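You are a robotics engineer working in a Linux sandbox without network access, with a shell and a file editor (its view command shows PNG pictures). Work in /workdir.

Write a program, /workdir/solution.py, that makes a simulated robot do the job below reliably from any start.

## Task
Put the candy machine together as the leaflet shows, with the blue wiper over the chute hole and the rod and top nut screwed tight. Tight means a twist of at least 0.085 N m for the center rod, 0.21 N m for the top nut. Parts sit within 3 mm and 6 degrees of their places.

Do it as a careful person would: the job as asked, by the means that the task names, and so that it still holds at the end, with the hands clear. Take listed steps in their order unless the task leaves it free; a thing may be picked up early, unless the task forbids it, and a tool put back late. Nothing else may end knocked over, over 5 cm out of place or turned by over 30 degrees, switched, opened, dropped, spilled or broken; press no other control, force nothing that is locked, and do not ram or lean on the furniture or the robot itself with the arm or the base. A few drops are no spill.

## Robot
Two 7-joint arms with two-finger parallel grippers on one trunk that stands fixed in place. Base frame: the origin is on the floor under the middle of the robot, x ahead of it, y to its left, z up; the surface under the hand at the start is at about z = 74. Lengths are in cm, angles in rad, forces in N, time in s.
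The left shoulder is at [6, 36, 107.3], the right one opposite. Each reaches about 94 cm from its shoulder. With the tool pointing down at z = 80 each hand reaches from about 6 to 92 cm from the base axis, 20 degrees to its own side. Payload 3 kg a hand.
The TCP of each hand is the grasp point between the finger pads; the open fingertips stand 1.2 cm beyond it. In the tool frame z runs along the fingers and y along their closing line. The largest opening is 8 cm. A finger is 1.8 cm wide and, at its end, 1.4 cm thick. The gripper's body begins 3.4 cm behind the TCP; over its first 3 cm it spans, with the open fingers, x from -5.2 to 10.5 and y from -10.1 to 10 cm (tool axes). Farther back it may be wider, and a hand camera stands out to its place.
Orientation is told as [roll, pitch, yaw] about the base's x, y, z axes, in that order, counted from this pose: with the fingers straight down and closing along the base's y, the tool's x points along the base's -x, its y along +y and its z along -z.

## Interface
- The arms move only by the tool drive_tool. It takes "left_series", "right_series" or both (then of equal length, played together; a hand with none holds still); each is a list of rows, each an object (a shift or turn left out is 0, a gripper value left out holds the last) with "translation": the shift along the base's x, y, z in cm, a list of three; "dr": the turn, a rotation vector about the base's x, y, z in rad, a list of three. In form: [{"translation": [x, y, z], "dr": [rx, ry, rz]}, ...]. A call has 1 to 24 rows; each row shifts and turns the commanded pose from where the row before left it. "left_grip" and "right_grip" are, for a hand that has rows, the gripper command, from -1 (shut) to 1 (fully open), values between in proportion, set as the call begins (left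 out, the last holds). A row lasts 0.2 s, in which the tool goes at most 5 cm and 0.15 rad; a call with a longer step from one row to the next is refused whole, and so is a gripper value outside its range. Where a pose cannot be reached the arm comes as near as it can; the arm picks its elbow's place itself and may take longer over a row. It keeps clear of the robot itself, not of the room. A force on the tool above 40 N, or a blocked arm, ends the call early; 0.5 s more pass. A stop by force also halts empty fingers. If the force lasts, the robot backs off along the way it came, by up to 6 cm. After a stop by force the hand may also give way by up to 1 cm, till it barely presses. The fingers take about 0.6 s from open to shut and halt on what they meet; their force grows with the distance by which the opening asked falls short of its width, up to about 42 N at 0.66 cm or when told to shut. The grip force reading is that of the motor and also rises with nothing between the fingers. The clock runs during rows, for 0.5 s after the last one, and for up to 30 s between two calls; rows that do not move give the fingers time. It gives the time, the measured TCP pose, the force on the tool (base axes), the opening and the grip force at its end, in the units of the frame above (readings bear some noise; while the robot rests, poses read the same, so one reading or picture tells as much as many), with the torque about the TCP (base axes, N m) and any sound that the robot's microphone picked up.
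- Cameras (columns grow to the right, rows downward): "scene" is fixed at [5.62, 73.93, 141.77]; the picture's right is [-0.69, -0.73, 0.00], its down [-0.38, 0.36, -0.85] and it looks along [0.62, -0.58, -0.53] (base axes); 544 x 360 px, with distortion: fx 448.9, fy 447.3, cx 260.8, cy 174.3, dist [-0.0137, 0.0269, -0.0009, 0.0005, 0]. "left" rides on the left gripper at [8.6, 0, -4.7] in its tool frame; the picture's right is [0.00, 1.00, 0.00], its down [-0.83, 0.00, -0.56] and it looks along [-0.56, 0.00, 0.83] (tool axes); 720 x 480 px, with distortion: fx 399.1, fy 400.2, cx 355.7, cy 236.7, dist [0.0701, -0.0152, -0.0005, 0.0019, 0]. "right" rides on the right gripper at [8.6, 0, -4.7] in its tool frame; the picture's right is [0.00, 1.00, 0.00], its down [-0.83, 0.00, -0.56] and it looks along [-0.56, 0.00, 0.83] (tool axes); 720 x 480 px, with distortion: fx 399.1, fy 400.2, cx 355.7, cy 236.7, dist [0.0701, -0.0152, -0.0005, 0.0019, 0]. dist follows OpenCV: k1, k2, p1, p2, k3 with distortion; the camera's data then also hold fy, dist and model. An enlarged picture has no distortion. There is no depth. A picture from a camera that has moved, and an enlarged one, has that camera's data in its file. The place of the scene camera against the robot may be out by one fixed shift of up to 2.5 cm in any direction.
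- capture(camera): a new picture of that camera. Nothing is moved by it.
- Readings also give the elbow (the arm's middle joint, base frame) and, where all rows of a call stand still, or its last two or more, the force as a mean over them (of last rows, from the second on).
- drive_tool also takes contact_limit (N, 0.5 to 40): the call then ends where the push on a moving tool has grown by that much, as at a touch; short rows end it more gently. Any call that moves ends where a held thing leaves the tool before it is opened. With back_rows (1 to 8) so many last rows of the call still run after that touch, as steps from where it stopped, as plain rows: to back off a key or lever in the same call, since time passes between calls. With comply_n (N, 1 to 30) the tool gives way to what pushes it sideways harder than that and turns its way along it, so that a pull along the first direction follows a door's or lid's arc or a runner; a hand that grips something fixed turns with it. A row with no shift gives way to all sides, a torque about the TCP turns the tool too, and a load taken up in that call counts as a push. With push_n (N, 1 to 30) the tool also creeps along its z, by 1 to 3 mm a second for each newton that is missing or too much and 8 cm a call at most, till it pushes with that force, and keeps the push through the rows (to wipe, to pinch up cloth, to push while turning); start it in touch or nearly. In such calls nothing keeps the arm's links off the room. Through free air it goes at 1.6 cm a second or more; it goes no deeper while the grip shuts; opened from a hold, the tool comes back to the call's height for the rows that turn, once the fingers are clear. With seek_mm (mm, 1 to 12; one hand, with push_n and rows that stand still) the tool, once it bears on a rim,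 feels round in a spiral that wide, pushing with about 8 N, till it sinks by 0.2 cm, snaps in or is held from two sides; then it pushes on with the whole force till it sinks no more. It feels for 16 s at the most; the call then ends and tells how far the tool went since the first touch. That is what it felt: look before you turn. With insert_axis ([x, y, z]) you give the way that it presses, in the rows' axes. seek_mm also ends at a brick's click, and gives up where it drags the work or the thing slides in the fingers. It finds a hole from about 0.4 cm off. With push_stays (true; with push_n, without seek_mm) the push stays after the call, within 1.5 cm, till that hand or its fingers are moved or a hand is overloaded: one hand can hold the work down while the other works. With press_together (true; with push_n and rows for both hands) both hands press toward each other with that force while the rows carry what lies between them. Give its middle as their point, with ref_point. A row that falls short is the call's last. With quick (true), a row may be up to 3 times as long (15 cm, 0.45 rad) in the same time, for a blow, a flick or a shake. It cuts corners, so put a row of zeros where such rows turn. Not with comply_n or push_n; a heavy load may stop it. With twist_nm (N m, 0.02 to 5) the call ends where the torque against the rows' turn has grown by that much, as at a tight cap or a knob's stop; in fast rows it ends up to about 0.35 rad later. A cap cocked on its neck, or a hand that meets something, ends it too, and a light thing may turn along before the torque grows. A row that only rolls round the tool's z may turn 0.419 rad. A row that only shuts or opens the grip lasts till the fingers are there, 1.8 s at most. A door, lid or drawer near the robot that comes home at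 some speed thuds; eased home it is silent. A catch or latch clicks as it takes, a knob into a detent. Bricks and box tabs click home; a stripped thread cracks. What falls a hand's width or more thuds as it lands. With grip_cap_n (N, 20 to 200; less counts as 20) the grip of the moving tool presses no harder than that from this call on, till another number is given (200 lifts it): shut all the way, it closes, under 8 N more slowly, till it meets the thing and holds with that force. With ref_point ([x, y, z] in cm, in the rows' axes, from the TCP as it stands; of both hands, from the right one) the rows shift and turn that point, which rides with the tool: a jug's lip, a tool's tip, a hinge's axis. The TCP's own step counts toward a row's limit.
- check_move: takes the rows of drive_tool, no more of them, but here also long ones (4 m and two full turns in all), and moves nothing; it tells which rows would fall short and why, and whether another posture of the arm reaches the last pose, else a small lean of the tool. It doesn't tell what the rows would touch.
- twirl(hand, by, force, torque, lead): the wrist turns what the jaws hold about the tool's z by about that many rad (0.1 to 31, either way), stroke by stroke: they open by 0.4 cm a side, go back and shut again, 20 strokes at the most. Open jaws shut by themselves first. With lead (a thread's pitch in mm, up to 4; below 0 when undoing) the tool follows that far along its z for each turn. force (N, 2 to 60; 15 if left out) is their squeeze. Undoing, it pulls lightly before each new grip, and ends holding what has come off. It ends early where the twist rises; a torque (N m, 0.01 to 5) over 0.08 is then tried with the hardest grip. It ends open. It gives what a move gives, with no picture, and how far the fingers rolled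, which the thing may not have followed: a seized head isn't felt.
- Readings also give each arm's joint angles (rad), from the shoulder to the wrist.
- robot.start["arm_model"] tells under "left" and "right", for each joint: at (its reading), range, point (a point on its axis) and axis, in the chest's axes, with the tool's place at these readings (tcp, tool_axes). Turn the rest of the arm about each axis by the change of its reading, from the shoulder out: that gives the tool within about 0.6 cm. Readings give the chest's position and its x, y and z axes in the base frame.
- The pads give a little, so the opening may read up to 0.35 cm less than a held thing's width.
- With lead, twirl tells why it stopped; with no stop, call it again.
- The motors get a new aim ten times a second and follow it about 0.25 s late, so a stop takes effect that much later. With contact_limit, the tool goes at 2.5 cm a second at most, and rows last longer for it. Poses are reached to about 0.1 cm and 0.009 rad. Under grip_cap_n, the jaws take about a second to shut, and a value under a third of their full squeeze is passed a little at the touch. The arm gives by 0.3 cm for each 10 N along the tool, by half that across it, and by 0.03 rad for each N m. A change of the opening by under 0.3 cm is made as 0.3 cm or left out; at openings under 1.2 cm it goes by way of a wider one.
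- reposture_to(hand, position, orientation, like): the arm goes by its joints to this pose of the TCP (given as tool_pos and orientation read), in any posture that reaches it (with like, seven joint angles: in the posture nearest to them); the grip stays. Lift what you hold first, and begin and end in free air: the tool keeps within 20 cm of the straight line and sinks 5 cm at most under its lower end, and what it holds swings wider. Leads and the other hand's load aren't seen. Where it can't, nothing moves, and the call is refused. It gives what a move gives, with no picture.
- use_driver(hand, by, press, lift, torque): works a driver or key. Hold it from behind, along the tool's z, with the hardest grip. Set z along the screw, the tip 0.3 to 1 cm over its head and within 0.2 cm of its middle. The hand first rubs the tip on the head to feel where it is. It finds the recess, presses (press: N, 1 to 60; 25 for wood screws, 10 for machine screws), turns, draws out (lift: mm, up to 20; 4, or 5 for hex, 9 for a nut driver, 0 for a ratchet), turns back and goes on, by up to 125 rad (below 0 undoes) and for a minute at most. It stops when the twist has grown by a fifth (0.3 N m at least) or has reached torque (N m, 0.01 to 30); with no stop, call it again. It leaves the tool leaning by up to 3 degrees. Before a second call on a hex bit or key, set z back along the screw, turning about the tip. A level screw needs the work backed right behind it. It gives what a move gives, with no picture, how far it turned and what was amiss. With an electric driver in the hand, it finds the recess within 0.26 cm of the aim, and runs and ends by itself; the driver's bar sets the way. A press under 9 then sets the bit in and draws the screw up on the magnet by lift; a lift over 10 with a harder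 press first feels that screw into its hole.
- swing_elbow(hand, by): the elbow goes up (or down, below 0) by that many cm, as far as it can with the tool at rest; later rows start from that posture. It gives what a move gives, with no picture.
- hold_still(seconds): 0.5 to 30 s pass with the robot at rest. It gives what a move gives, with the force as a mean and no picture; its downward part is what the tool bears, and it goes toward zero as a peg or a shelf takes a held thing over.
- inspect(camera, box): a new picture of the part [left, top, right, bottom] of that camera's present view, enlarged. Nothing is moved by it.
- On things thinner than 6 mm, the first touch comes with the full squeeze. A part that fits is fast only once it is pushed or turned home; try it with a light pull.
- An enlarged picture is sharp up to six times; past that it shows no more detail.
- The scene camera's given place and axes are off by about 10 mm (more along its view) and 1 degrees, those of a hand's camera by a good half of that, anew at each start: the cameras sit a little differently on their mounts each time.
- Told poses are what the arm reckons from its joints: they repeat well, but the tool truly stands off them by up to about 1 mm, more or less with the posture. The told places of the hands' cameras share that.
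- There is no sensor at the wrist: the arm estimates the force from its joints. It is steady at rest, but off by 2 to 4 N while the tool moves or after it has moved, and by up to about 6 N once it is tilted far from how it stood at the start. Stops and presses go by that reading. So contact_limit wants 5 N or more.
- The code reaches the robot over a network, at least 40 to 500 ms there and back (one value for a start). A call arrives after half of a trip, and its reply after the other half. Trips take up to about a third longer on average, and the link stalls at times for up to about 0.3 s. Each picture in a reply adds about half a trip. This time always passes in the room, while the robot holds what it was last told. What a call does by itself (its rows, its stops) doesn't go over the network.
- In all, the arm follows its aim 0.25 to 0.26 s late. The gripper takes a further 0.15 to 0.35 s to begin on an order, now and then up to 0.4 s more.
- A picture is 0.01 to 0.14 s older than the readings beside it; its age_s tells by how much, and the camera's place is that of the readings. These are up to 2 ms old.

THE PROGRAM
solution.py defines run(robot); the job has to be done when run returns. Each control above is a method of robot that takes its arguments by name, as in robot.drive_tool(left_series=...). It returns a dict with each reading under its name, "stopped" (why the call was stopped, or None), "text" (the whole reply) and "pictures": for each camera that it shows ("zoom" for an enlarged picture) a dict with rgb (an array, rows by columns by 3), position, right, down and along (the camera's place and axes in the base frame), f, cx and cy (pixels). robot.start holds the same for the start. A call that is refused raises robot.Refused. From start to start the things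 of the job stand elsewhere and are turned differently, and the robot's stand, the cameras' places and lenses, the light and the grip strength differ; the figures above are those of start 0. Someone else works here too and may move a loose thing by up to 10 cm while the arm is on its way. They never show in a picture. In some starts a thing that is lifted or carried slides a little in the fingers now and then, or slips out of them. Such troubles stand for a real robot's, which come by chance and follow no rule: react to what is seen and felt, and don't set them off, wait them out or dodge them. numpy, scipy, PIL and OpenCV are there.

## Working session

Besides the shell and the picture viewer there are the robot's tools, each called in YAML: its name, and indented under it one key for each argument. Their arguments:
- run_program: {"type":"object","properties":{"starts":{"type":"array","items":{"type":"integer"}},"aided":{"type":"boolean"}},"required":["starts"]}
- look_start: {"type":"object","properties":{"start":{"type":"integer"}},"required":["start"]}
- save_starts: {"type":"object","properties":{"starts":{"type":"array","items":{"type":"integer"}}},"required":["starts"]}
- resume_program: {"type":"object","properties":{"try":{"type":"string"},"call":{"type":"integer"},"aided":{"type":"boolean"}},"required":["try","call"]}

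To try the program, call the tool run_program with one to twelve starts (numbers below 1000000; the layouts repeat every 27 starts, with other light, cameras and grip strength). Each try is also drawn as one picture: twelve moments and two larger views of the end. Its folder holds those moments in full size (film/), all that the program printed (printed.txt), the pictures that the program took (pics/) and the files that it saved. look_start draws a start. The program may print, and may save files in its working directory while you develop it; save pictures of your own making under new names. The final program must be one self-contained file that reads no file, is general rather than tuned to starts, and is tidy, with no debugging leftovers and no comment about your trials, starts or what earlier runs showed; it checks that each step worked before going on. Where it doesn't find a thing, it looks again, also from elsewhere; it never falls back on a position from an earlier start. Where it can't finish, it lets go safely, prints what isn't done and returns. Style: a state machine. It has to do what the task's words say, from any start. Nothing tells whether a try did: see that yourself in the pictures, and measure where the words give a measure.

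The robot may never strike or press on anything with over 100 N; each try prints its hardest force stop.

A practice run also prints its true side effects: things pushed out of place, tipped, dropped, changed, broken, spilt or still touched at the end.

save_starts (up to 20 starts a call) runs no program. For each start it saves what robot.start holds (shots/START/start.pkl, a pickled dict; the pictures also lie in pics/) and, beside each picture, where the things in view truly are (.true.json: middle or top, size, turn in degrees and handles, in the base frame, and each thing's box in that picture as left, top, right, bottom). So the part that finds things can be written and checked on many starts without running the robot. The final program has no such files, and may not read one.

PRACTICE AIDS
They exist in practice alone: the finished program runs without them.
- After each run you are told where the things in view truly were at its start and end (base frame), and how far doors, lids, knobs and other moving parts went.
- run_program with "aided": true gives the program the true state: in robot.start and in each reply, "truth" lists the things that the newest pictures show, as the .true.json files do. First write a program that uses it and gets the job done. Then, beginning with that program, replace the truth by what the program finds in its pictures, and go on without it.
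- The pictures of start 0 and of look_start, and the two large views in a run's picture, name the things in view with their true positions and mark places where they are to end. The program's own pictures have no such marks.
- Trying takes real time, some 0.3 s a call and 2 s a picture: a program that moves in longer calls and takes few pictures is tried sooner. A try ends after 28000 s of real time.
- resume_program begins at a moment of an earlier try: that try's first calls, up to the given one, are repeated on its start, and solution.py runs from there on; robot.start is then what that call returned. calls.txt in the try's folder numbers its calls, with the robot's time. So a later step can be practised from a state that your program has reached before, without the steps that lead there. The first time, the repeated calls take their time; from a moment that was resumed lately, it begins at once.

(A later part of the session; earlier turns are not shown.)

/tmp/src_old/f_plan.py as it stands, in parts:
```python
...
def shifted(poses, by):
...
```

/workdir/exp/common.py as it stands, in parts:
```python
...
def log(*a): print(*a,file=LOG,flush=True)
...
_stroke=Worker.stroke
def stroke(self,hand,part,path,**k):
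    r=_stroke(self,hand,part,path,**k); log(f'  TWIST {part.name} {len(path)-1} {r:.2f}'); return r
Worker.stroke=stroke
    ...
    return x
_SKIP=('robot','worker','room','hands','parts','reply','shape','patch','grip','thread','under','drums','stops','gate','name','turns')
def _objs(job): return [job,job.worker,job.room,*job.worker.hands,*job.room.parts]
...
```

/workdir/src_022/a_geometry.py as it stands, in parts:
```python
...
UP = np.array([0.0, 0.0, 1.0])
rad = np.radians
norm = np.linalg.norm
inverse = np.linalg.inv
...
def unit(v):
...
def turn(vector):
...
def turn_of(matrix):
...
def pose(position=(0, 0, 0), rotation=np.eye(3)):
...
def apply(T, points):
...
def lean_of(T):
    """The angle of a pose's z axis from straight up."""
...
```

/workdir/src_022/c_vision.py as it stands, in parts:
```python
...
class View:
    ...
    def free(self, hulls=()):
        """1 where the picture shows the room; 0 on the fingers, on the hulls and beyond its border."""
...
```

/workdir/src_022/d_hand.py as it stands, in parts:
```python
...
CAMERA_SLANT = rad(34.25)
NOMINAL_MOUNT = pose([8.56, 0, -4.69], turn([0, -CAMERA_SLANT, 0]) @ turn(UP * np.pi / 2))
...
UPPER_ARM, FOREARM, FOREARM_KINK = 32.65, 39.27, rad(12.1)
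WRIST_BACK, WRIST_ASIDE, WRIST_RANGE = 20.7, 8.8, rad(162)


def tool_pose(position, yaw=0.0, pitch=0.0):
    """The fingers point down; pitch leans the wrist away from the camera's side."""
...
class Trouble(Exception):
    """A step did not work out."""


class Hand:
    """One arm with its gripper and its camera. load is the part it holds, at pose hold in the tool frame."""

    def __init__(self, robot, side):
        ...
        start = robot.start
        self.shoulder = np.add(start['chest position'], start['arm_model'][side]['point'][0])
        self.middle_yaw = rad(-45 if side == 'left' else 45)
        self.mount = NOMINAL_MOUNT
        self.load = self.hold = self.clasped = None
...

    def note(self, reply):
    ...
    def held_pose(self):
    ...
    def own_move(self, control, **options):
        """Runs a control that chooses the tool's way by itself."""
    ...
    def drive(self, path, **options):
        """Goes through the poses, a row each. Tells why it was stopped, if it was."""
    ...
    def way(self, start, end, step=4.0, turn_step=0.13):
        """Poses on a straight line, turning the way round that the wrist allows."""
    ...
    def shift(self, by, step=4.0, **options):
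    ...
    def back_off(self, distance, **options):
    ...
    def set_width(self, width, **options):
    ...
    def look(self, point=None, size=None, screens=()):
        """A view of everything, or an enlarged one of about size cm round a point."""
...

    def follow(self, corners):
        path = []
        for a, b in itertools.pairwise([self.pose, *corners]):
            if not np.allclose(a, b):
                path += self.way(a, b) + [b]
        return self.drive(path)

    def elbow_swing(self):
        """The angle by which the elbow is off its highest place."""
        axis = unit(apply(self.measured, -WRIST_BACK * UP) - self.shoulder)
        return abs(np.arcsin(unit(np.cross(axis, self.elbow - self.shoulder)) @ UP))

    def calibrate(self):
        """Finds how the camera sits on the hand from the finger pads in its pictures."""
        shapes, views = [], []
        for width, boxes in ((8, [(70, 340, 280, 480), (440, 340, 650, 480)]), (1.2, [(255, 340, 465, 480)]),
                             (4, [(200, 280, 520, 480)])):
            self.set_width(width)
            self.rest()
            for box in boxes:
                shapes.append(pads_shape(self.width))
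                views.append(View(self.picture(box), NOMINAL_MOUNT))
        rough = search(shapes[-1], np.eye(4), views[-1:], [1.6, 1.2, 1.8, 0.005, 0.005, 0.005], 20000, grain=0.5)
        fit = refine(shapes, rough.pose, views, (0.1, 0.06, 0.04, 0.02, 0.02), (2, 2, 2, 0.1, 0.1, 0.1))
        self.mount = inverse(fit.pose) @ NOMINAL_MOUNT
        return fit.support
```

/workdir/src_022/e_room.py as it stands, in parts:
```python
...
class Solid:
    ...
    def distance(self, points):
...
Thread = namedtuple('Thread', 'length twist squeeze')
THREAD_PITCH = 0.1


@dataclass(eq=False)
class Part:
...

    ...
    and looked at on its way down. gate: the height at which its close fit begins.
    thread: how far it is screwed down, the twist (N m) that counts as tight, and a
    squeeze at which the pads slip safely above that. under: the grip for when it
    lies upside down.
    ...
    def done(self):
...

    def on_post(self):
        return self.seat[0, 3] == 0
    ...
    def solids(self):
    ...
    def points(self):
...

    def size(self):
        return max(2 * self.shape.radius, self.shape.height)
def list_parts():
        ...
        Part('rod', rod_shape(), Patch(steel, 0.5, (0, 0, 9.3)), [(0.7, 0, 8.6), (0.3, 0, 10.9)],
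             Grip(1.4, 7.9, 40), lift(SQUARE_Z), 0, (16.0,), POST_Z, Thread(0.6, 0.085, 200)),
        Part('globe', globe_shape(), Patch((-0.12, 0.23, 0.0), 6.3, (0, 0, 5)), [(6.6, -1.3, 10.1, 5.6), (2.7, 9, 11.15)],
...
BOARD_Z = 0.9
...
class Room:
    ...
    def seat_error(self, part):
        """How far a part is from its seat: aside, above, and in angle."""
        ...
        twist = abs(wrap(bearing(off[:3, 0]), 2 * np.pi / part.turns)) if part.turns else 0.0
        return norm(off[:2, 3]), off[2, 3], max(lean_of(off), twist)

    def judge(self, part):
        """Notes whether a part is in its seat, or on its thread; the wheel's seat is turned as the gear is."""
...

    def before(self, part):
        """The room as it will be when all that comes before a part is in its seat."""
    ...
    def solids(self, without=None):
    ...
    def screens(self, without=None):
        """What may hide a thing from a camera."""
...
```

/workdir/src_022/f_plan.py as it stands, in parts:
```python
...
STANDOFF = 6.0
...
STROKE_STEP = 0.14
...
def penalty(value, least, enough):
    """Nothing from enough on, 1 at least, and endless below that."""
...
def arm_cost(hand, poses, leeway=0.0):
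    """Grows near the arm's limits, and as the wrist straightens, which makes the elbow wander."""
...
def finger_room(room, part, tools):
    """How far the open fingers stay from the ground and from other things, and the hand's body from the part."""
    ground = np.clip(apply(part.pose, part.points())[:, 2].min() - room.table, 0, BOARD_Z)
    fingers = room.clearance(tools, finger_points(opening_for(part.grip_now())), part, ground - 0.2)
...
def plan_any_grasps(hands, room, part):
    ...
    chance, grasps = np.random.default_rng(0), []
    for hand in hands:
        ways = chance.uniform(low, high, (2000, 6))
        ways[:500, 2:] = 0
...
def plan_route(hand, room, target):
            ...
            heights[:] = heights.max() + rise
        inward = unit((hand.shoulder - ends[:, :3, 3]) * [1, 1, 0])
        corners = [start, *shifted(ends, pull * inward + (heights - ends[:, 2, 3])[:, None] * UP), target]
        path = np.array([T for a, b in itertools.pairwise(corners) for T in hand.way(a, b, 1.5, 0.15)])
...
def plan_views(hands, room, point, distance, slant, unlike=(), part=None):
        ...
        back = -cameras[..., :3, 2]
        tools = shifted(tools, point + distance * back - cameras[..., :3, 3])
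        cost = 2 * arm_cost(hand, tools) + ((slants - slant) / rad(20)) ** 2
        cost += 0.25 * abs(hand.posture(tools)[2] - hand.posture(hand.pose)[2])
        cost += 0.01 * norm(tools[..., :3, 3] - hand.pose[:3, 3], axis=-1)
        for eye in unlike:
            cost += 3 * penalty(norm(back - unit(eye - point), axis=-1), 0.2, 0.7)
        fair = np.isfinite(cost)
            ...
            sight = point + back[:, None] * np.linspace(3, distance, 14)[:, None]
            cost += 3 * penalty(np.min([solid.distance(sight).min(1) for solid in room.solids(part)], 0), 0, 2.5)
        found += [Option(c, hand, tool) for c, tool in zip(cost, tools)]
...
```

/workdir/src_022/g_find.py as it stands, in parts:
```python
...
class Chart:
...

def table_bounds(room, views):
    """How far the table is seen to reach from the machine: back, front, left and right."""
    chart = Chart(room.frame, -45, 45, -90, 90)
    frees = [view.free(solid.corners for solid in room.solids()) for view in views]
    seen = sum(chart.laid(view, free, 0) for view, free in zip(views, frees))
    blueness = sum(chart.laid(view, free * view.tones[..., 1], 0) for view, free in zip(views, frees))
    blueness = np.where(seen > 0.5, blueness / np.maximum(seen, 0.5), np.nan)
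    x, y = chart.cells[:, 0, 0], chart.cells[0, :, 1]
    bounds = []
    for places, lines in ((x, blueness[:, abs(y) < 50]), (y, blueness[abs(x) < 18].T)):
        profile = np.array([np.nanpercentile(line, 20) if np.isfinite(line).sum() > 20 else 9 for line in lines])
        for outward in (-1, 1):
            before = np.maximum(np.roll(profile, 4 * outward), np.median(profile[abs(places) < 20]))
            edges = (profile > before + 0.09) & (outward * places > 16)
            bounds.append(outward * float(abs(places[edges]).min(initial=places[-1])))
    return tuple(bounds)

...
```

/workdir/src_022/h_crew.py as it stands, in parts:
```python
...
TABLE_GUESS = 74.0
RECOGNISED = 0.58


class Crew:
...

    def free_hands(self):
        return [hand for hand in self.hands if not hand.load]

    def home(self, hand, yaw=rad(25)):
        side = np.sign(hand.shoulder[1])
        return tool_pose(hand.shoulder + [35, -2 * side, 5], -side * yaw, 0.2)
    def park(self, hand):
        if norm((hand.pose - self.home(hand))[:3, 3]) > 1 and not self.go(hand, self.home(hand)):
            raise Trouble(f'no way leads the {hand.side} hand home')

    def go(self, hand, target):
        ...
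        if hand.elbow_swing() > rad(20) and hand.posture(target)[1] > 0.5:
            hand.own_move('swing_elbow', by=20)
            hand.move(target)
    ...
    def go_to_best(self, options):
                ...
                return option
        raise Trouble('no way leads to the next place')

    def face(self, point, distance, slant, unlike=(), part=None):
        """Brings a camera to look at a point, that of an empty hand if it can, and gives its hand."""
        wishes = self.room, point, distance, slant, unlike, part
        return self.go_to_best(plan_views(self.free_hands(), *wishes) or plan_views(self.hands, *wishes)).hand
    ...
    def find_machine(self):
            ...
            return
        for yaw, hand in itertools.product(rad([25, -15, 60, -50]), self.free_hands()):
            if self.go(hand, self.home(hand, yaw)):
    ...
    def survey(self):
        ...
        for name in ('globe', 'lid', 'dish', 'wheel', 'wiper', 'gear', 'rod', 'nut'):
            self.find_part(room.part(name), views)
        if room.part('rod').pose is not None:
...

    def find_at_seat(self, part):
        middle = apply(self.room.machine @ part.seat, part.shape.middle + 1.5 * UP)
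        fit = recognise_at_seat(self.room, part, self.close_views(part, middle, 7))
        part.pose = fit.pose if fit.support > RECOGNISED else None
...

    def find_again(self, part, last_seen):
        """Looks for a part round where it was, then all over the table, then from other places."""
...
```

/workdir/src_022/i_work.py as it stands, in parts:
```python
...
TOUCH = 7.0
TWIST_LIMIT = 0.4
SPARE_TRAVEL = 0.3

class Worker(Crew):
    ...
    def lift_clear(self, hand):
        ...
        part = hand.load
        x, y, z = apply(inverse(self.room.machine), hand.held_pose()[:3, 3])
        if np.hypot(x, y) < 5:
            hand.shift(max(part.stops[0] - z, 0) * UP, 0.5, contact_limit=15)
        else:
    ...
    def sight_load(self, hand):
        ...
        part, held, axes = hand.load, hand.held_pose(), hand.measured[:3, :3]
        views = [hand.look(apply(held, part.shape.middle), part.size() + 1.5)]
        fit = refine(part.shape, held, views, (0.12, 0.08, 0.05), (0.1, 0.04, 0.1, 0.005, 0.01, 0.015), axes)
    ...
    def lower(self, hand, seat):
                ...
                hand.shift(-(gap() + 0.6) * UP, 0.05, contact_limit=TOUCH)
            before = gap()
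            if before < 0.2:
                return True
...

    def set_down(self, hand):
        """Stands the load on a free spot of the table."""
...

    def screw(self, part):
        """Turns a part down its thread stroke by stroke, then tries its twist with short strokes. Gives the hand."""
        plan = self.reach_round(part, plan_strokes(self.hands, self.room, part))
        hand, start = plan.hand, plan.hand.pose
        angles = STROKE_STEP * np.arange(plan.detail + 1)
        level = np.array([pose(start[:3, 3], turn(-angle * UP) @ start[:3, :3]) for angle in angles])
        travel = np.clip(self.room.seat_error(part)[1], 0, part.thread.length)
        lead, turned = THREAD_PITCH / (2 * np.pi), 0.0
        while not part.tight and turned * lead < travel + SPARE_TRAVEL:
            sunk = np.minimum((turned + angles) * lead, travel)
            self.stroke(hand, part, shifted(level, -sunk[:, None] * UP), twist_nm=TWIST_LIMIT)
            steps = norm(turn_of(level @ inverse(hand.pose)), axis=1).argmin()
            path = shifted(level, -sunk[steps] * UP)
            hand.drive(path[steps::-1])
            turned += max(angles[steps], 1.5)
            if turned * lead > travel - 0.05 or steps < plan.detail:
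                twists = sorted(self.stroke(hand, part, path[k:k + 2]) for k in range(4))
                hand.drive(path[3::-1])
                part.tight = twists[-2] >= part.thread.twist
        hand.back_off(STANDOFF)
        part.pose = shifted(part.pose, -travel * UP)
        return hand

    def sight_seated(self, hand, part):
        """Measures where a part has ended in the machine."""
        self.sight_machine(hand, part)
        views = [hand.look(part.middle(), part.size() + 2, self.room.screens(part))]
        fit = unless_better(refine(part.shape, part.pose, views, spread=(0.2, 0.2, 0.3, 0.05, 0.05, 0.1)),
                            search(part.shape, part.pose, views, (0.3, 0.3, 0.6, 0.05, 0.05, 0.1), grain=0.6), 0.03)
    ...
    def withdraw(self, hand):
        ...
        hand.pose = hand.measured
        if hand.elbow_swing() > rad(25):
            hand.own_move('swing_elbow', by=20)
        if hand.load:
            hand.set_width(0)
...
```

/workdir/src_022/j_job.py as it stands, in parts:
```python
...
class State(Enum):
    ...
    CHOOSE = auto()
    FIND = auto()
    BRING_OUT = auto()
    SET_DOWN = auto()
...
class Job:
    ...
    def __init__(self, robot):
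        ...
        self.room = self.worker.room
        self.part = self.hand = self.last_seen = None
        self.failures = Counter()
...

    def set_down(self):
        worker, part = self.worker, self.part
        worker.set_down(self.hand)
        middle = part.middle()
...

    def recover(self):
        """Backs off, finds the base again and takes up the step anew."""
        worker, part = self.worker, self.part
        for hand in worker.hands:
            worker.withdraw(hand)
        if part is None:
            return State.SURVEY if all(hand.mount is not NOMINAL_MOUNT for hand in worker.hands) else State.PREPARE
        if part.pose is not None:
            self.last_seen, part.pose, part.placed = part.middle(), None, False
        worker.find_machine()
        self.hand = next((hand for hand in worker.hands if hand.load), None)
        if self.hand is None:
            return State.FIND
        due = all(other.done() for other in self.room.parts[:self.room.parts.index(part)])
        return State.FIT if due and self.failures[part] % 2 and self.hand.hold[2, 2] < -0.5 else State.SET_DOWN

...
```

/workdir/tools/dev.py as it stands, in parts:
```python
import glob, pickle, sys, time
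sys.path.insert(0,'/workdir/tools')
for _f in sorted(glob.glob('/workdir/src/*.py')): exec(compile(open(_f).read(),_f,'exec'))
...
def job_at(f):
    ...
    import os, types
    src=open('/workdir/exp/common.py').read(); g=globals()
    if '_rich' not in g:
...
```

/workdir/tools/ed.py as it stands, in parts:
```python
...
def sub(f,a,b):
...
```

```bash
cd /workdir; python - <<'E'
import sys; sys.path.insert(0,'/workdir/tools')
from ed import *
subfn('g_find.py','table_bounds','''def table_bounds(room, views):
    """How far the table is seen to reach from the machine, to the first long edge: back, front, left and right."""
    chart = Chart(room.frame, -45, 45, -90, 90)
    frees = [view.free(solid.corners for solid in room.solids()) for view in views]
    seen = sum(chart.laid(view, free, 0) for view, free in zip(views, frees))[..., None]
    tones = sum(chart.laid(view, free[..., None] * view.tones / [0.08, 0.13, 0.3], 0) for view, free in zip(views, frees))
    tones = np.where(seen > 0.5, tones / np.maximum(seen, 0.5), np.nan)
    x, y = chart.cells[:, 0, 0], chart.cells[0, :, 1]
    bounds = []
    for places, lines in ((x, tones[:, abs(y) < 50]), (y, tones[abs(x) < 25].swapaxes(0, 1))):
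        steps = norm(np.roll(lines, 3, 0) - np.roll(lines, -3, 0), axis=-1)
        edges = np.array([np.isfinite(line).sum() < 20 or np.nanpercentile(line, 25) > 1 for line in steps])
        for outward in (-1, 1):
            bounds.append(outward * float(abs(places[edges & (outward * places > 16)]).min(initial=places[-1]) + 0.5))
    return tuple(bounds)
''')
# ---- hand
sub('d_hand.py',"WRIST_BACK, WRIST_ASIDE, WRIST_RANGE = 20.7, 8.8, rad(162)\n","WRIST_BACK, WRIST_ASIDE, WRIST_RANGE = 20.7, 8.8, rad(162)\nELBOW_ROOM = 3.5\nHOME_REACH = 44.0\n")
sub('d_hand.py','''    """A step did not work out."""
''','''    """A step did not work out."""


class NoWay(Trouble):
    """No way leads to a place; nothing has been disturbed."""
''')
sub('d_hand.py',"""        self.shoulder = np.add(start['chest position'], start['arm_model'][side]['point'][0])
        self.middle_yaw = rad(-45 if side == 'left' else 45)
""","""        self.chest, self.model = start['chest position'], start['arm_model'][side]
        self.shoulder = np.add(self.chest, self.model['point'][0])
        self.outward = 1 if side == 'left' else -1
        self.middle_yaw = -self.outward * rad(45)
""")
subfn('d_hand.py','follow','''    def follow(self, corners):
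        """Goes by way of the corners, and halts to put the elbow up wherever that is about to stick out."""
        path, least = [], 0
        for a, b in itertools.pairwise([self.pose, *corners]):
            if not np.allclose(a, b):
                path += self.way(a, b) + [b]
        while path:
            count = max(least, [*self.elbow_sticks_out(path), True].index(True))
            stopped = self.drive(path[:count])
            path, least = path[count:], 2
            if stopped:
                return stopped
            if path:
                self.raise_elbow()
        return None

    def links(self, joints):
        """The places and axes of the arm's joints, and the TCP, at these angles."""
        T, places, axes = pose(self.chest), [], []
        for place, axis, angle in zip(np.array(self.model['point']), unit(np.array(self.model['axis'])), joints - self.model['at']):
            places.append(apply(T, place))
            axes.append(T[:3, :3] @ axis)
            T = T @ pose(place, turn(axis * angle)) @ pose(-place)
        return np.array(places), np.array(axes), apply(T, self.model['tcp'])

    def elbow_sticks_out(self, path):
        """For each pose of a path, whether the elbow will stand out sideways, where the room is not known.

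        The arm follows its tool with the least motion of its joints, so the elbow drifts.
        """
        joints = self.joints
        places, axes, tcp = self.links(joints)
        for a, b in itertools.pairwise([self.pose, *path]):
            jacobian = np.c_[np.cross(axes, tcp - places), 100 * axes].T
            joints = joints + np.linalg.pinv(jacobian, 0.01) @ np.r_[(b - a)[:3, 3], 100 * turn_of(b @ inverse(a))]
            places, axes, tcp = self.links(joints)
            elbow, wrist = self.outward * (places[3:5] - self.shoulder)[:, 1]
            yield bool(elbow > max(ELBOW_ROOM, wrist / 2 + 1))

    def raise_elbow(self):
        self.own_move('swing_elbow', by=20)
''')
# ---- room
sub('e_room.py',"""        return norm(off[:2, 3]), off[2, 3], max(lean_of(off), twist)
""","""        x, y, above = apply(off, part.shape.middle) - part.shape.middle
        return np.hypot(x, y), above, max(lean_of(off), twist)
""")
sub('e_room.py','''    def before(self, part):''','''    def over_well(self, T):
        return norm((T - self.machine)[:2, 3]) < 5

    def let_fall(self, part):
        """Notes that a part which nothing holds has come down, onto the table or towards its seat."""
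        ground = self.table + (part.seat[2, 3] if self.over_well(part.pose) else BOARD_Z)
        part.pose = shifted(part.pose, min(ground - part.lowest(), 0) * UP)

    def before(self, part):''')
sub('e_room.py','''    def size(self):''','''    def lowest(self):
        return apply(self.pose, self.points())[:, 2].min()

    def size(self):''')
sub('f_plan.py',"np.clip(apply(part.pose, part.points())[:, 2].min() - room.table, 0, BOARD_Z)","np.clip(part.lowest() - room.table, 0, BOARD_Z)")
sub('e_room.py',"Thread(0.6, 0.085, 200)","Thread(0.6, 0.085, 22)")
sub('e_room.py',"""    thread: how far it is screwed down, the twist (N m) that counts as tight, and a
    squeeze at which the pads slip safely above that. under:""","""    thread: how far it is screwed down, the twist (N m) that counts as tight, and a
    squeeze at which the pads slip a little above that. under:""")
# ---- plan
sub('f_plan.py',"""        inward = unit((hand.shoulder - ends[:, :3, 3]) * [1, 1, 0])
        corners = [start, *shifted(ends, pull * inward + (heights""","""        inward = (hand.shoulder - ends[:, :3, 3]) * [1, 1, 0]
        inward = unit(inward) * np.clip(norm(inward, axis=1, keepdims=True) - HOME_REACH, 0, pull)
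        corners = [start, *shifted(ends, inward + (heights""")
sub('f_plan.py',"""    for hand in hands:
        tools = np.array([[tool_pose((0, 0, 0), yaw, CAMERA_SLANT - s)""","""    for further, hand in itertools.product((0, 6, 14), hands):
        if further and any(view.cost < further / 4 for view in found):
            continue
        tools = np.array([[tool_pose((0, 0, 0), yaw, CAMERA_SLANT - s)""")
sub('f_plan.py',"point + distance * back - cameras","point + (distance + further) * back - cameras")
sub('f_plan.py',"cost = 2 * arm_cost(hand, tools) + ((slants - slant) / rad(20)) ** 2\n","cost = 2 * arm_cost(hand, tools) + ((slants - slant) / rad(20)) ** 2 + further / 4\n")
sub('f_plan.py',"cost += 3 * penalty(norm(back - unit(eye - point), axis=-1), 0.2, 0.7)","cost += 6 * penalty(norm(back - unit(eye - point), axis=-1), 0, 0.7)")
sub('f_plan.py',"cost += 3 * penalty(np.min([solid.distance(sight).min(1) for solid in room.solids(part)], 0), 0, 2.5)","cost += 12 * penalty(np.min([solid.distance(sight).min(1) for solid in room.solids(part)], 0), -2.5, 2.5)")
# ---- crew
sub('h_crew.py','''    def free_hands(self):
        return [hand for hand in self.hands if not hand.load]

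''','')
subfn('h_crew.py','home','''    def home(self, hand, yaw=rad(25)):
        return tool_pose(hand.shoulder + [HOME_REACH, -2 * hand.outward, 5], -hand.outward * yaw, 0.1)''')
sub('h_crew.py',"raise Trouble(f'no way leads the {hand.side} hand home')","raise NoWay(f'no way leads the {hand.side} hand home')")
sub('h_crew.py',"raise Trouble('no way leads to the next place')","raise NoWay('no way leads to the next place')")
sub('h_crew.py',"hand.own_move('swing_elbow', by=20)","hand.raise_elbow()")
subfn('h_crew.py','face','''    def face(self, point, distance, slant, unlike=(), part=None):
        """Brings a camera to look at a point, and gives its hand."""
        return self.go_to_best(plan_views(self.hands, self.room, point, distance, slant, unlike, part)).hand''')
sub('h_crew.py',"rad([25, -15, 60, -50]), self.free_hands())","rad([25, -15, 60, -50]), self.hands)")
subfn('h_crew.py','find_part','''    def find_near(self, part, point):
        """Looks closely at a place where a part's patch may lie; tells whether the part is there."""
        middle = apply(resting(self.room, part, point, np.eye(3)), part.shape.middle)
        try:
            fit = recognise(self.room, part, point, self.close_views(part, middle))
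        except NoWay:
            return False
        return part.note(fit)

    def find_part(self, part, wide_views):
        found = patches(self.room, wide_views, part, part.patch.radius, part.patch.centre[2] + 0.7)
        return any(self.find_near(part, point) for _, point in found)''')
subfn('h_crew.py','find_at_seat','''    def find_at_seat(self, part):
        middle = apply(self.room.machine @ part.seat, part.shape.middle + 1.5 * UP)
        return part.note(recognise_at_seat(self.room, part, self.close_views(part, middle, 7)))''')
subfn('h_crew.py','find_again','''    def find_again(self, part):
        """Looks for a part where it was, then round there, then all over the table, then from other places."""
        if part.pose is not None:
            if norm((part.pose - self.room.machine @ part.seat)[:2, 3]) < 9 and self.find_at_seat(part):
                return
            point = part.middle() * [1, 1, 0] + self.room.table * UP
            views = [self.wide_view(point)]
            views.append(self.wide_view(point, [views[0].eye]))
            if self.find_part(part, views) or self.find_near(part, apply(part.pose, part.patch.centre)):
                return
        if not (self.find_part(part, self.sweep()) or self.find_part(part, self.sweep((-45, -25, 0, 25, 45), -6))):
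            raise Trouble(f'the {part.name} is nowhere to be seen')''')
sub('h_crew.py',"RECOGNISED = 0.58\n","")
sub('e_room.py',"THREAD_PITCH = 0.1\n","THREAD_PITCH = 0.1\nRECOGNISED = 0.58\n")
sub('e_room.py','''    def on_post(self):''','''    def note(self, fit):
        """Takes a fit for the part's pose if it is good enough, and tells whether it was."""
        if fit.support > RECOGNISED:
            self.pose = fit.pose
        return fit.support > RECOGNISED

    def on_post(self):''')
# ---- work
sub('i_work.py',"TWIST_LIMIT = 0.4\n","TWIST_DOUBT = 0.05\nTWIST_SPARE = 0.15\n")
sub('i_work.py',"""        x, y, z = apply(inverse(self.room.machine), hand.held_pose()[:3, 3])
        if np.hypot(x, y) < 5:
            hand.shift(max(part.stops[0] - z, 0) * UP, 0.5, contact_limit=15)""","""        if self.room.over_well(hand.held_pose()):
            hand.shift(max(self.room.table + part.stops[0] - hand.held_pose()[2, 3], 0) * UP, 0.5, contact_limit=15)""")
sub('i_work.py',"views = [hand.look(apply(held, part.shape.middle), part.size() + 1.5)]","views = [hand.look(apply(held, part.shape.middle), part.size() + 1.5, self.room.screens())]")
sub('i_work.py',"""            before = gap()
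            if before < 0.2:""","""            if gap() > 0.2:
                self.sight_load(hand)
            before = gap()
            if before < 0.2:""")
subfn('i_work.py','stroke','''    def stroke(self, hand, part, path, squeeze, **options):
        """Grips a part, turns it along a path and lets go. Gives the twist that letting go took off the wrist."""
        self.clasp(hand, part, part.grip._replace(force=squeeze))
        hand.drive(path[1:], **options)
        wound, held = hand.torque[2], hand.width > part.grip.width - 0.5
        hand.set_width(part.grip.width + 1.0)
        if not held or norm((hand.measured - path[0])[:3, 3]) > 0.4:
            raise Trouble(f'the {part.name} has moved between the fingers')
        return wound - hand.torque[2]''')
subfn('i_work.py','screw','''    def screw(self, part):
        """Turns a part down its thread stroke by stroke, and gives the hand.

        Near the seat, short strokes try the twist that it bears. The pads slip before
        the thread strips or the base turns, so the squeeze grows only as it has to.
        """
        plan = self.reach_round(part, plan_strokes(self.hands, self.room, part))
        hand, start, thread = plan.hand, plan.hand.pose, part.thread
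        angles = STROKE_STEP * np.arange(plan.detail + 1)
        level = np.array([pose(start[:3, 3], turn(-angle * UP) @ start[:3, :3]) for angle in angles])
        travel = np.clip(self.room.seat_error(part)[1], 0, thread.length)
        lead, turned, squeeze, twists = THREAD_PITCH / (2 * np.pi), 0.0, thread.squeeze, []
        while not part.tight and turned * lead < travel + SPARE_TRAVEL:
            sunk = np.minimum((turned + angles) * lead, travel)
            self.stroke(hand, part, shifted(level, -sunk[:, None] * UP), squeeze, twist_nm=thread.twist + TWIST_SPARE)
            steps = norm(turn_of(level @ inverse(hand.pose)), axis=1).argmin()
            path = shifted(level, -sunk[steps] * UP)
            hand.drive(path[steps::-1])
            turned += max(angles[steps], 1.5)
            if turned * lead > travel - 0.05 or steps < plan.detail:
                twists = sorted(twists + [self.stroke(hand, part, path[k:k + 2], squeeze) for k in range(4)])
                hand.drive(path[3::-1])
                seated = twists[-2] > 2.3 * TWIST_DOUBT
                part.tight = seated and twists[-1] > thread.twist + TWIST_DOUBT
                squeeze += 5 if seated else 1.5
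        hand.back_off(STANDOFF)
        part.pose = shifted(part.pose, -travel * UP)
        return hand''')
sub('i_work.py',"""        if hand.elbow_swing() > rad(25):
            hand.own_move('swing_elbow', by=20)
        if hand.load:""","""        if any(hand.elbow_sticks_out([hand.pose])):
            hand.raise_elbow()
        if hand.load:""")
# ---- job
sub('j_job.py',"    FIND = auto()\n","    LOCATE = auto()\n    FIND = auto()\n")
sub('j_job.py',"self.part = self.hand = self.last_seen = None","self.part = self.hand = None")
subfn('j_job.py','find','''    def locate(self):
        self.worker.find_machine()
        return State.FIND

    def find(self):
        self.worker.find_again(self.part)
        self.room.judge(self.part)
        return State.CHOOSE''')
subfn('j_job.py','set_down','''    def set_down(self):
        self.worker.set_down(self.hand)
        return State.LOCATE''')
subfn('j_job.py','recover','''    def recover(self):
        """Backs off and takes up the step anew. A load is tried in its seat once more, and then put down."""
        worker, part = self.worker, self.part
        for hand in worker.hands:
            worker.withdraw(hand)
        if part is None:
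            return State.SURVEY if all(hand.mount is not NOMINAL_MOUNT for hand in worker.hands) else State.PREPARE
        self.hand = next((hand for hand in worker.hands if hand.load), None)
        if self.hand:
            due = all(other.done() for other in self.room.parts[:self.room.parts.index(part)])
            return State.FIT if due and self.failures[part] % 2 and self.hand.hold[2, 2] < -0.5 else State.SET_DOWN
        part.placed = False
        if part.pose is not None:
            self.room.let_fall(part)
        return State.LOCATE''')
sub2=lambda f,a,b:open(f,'w').write(s.replace(a,b)) if (s:=open(f).read()) else 0
E
python - <<'E'
f='/workdir/exp/common.py'; s=open(f).read()
s=s.replace("""def stroke(self,hand,part,path,**k):
    r=_stroke(self,hand,part,path,**k); log(f'  TWIST {part.name} {len(path)-1} {r:.2f}'); return r""","""def stroke(self,hand,part,path,*a,**k):
    r=_stroke(self,hand,part,path,*a,**k); log(f'  TWIST {part.name} {len(path)-1} {r:.2f}'); return r""")
s=s.replace("""M={h.torque.round(2)}\"""","""M={h.torque.round(2)} e={h.outward*(h.elbow-h.shoulder)[1]:.0f}\"""")
s=s.replace("_SKIP=('robot',","_SKIP=('model','robot',")
open(f,'w').write(s)
E
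tools/build.sh exp/full.py; sed -i 's/^def table_bounds/def tb_old/; s/d=\[\]; table_bounds(room,views,d); print(run\[-11:\].*/print(run[-11:],table_bounds(room,views))/' /tmp/tb.py; tools/py /tmp/tb.py
```

```text
2268 solution.py
/019_start0 (-30.5, 22.0, -54.75, 65.0)
/019_start1 (-30.0, 22.5, -54.75, 61.75)
/019_start2 (-30.5, 22.25, -54.75, 65.0)
019_start22 (-30.75, 22.25, -55.0, 65.0)
/019_start6 (-30.25, 22.25, -54.75, 64.75)
/019_start9 (-30.25, 22.25, -55.0, 65.0)
022_start27 (-30.5, 22.25, -54.75, 64.75)
022_start28 (-30.25, 22.25, -54.75, 62.0)
022_start29 (-30.25, 22.25, -54.75, 64.75)
022_start30 (-30.5, 22.0, -54.75, 64.75)
022_start31 (-30.25, 22.0, -54.75, 64.75)
022_start33 (-30.5, 22.0, -54.75, 64.75)
022_start35 (-30.25, 22.0, -54.75, 64.75)
022_start40 (-30.25, 22.0, -54.75, 64.75)
022_start43 (-30.25, 22.0, -54.75, 64.75)
022_start46 (-30.5, 22.25, -55.0, 65.0)
022_start49 (-30.25, 22.25, -54.75, 64.75)
022_start53 (-30.5, 22.25, -54.75, 64.75)
```

```bash
cd /workdir && wc -l src/* && ls runs
```

```text
  220 src/a_geometry.py
  185 src/b_models.py
  266 src/c_vision.py
  262 src/d_hand.py
  259 src/e_room.py
  229 src/f_plan.py
  151 src/g_find.py
  160 src/h_crew.py
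  220 src/i_work.py
  164 src/j_job.py
 2116 total
003_start0
004_start0
005_start0
006_start0
006_start11
006_start4
007_start0
008_start0
008_start1
008_start6
009_start0
009_start1
010_start14
010_start2
010_start20
011_start14
012_start14
013_start14
014_start14
015_start14
016_start14
017_start14
018_start2
019_start0
019_start1
019_start2
019_start22
019_start6
019_start9
020_start0
021_start9
022_start27
022_start28
022_start29
022_start30
022_start31
022_start33
022_start35
022_start40
022_start43
022_start46
022_start49
022_start53
```

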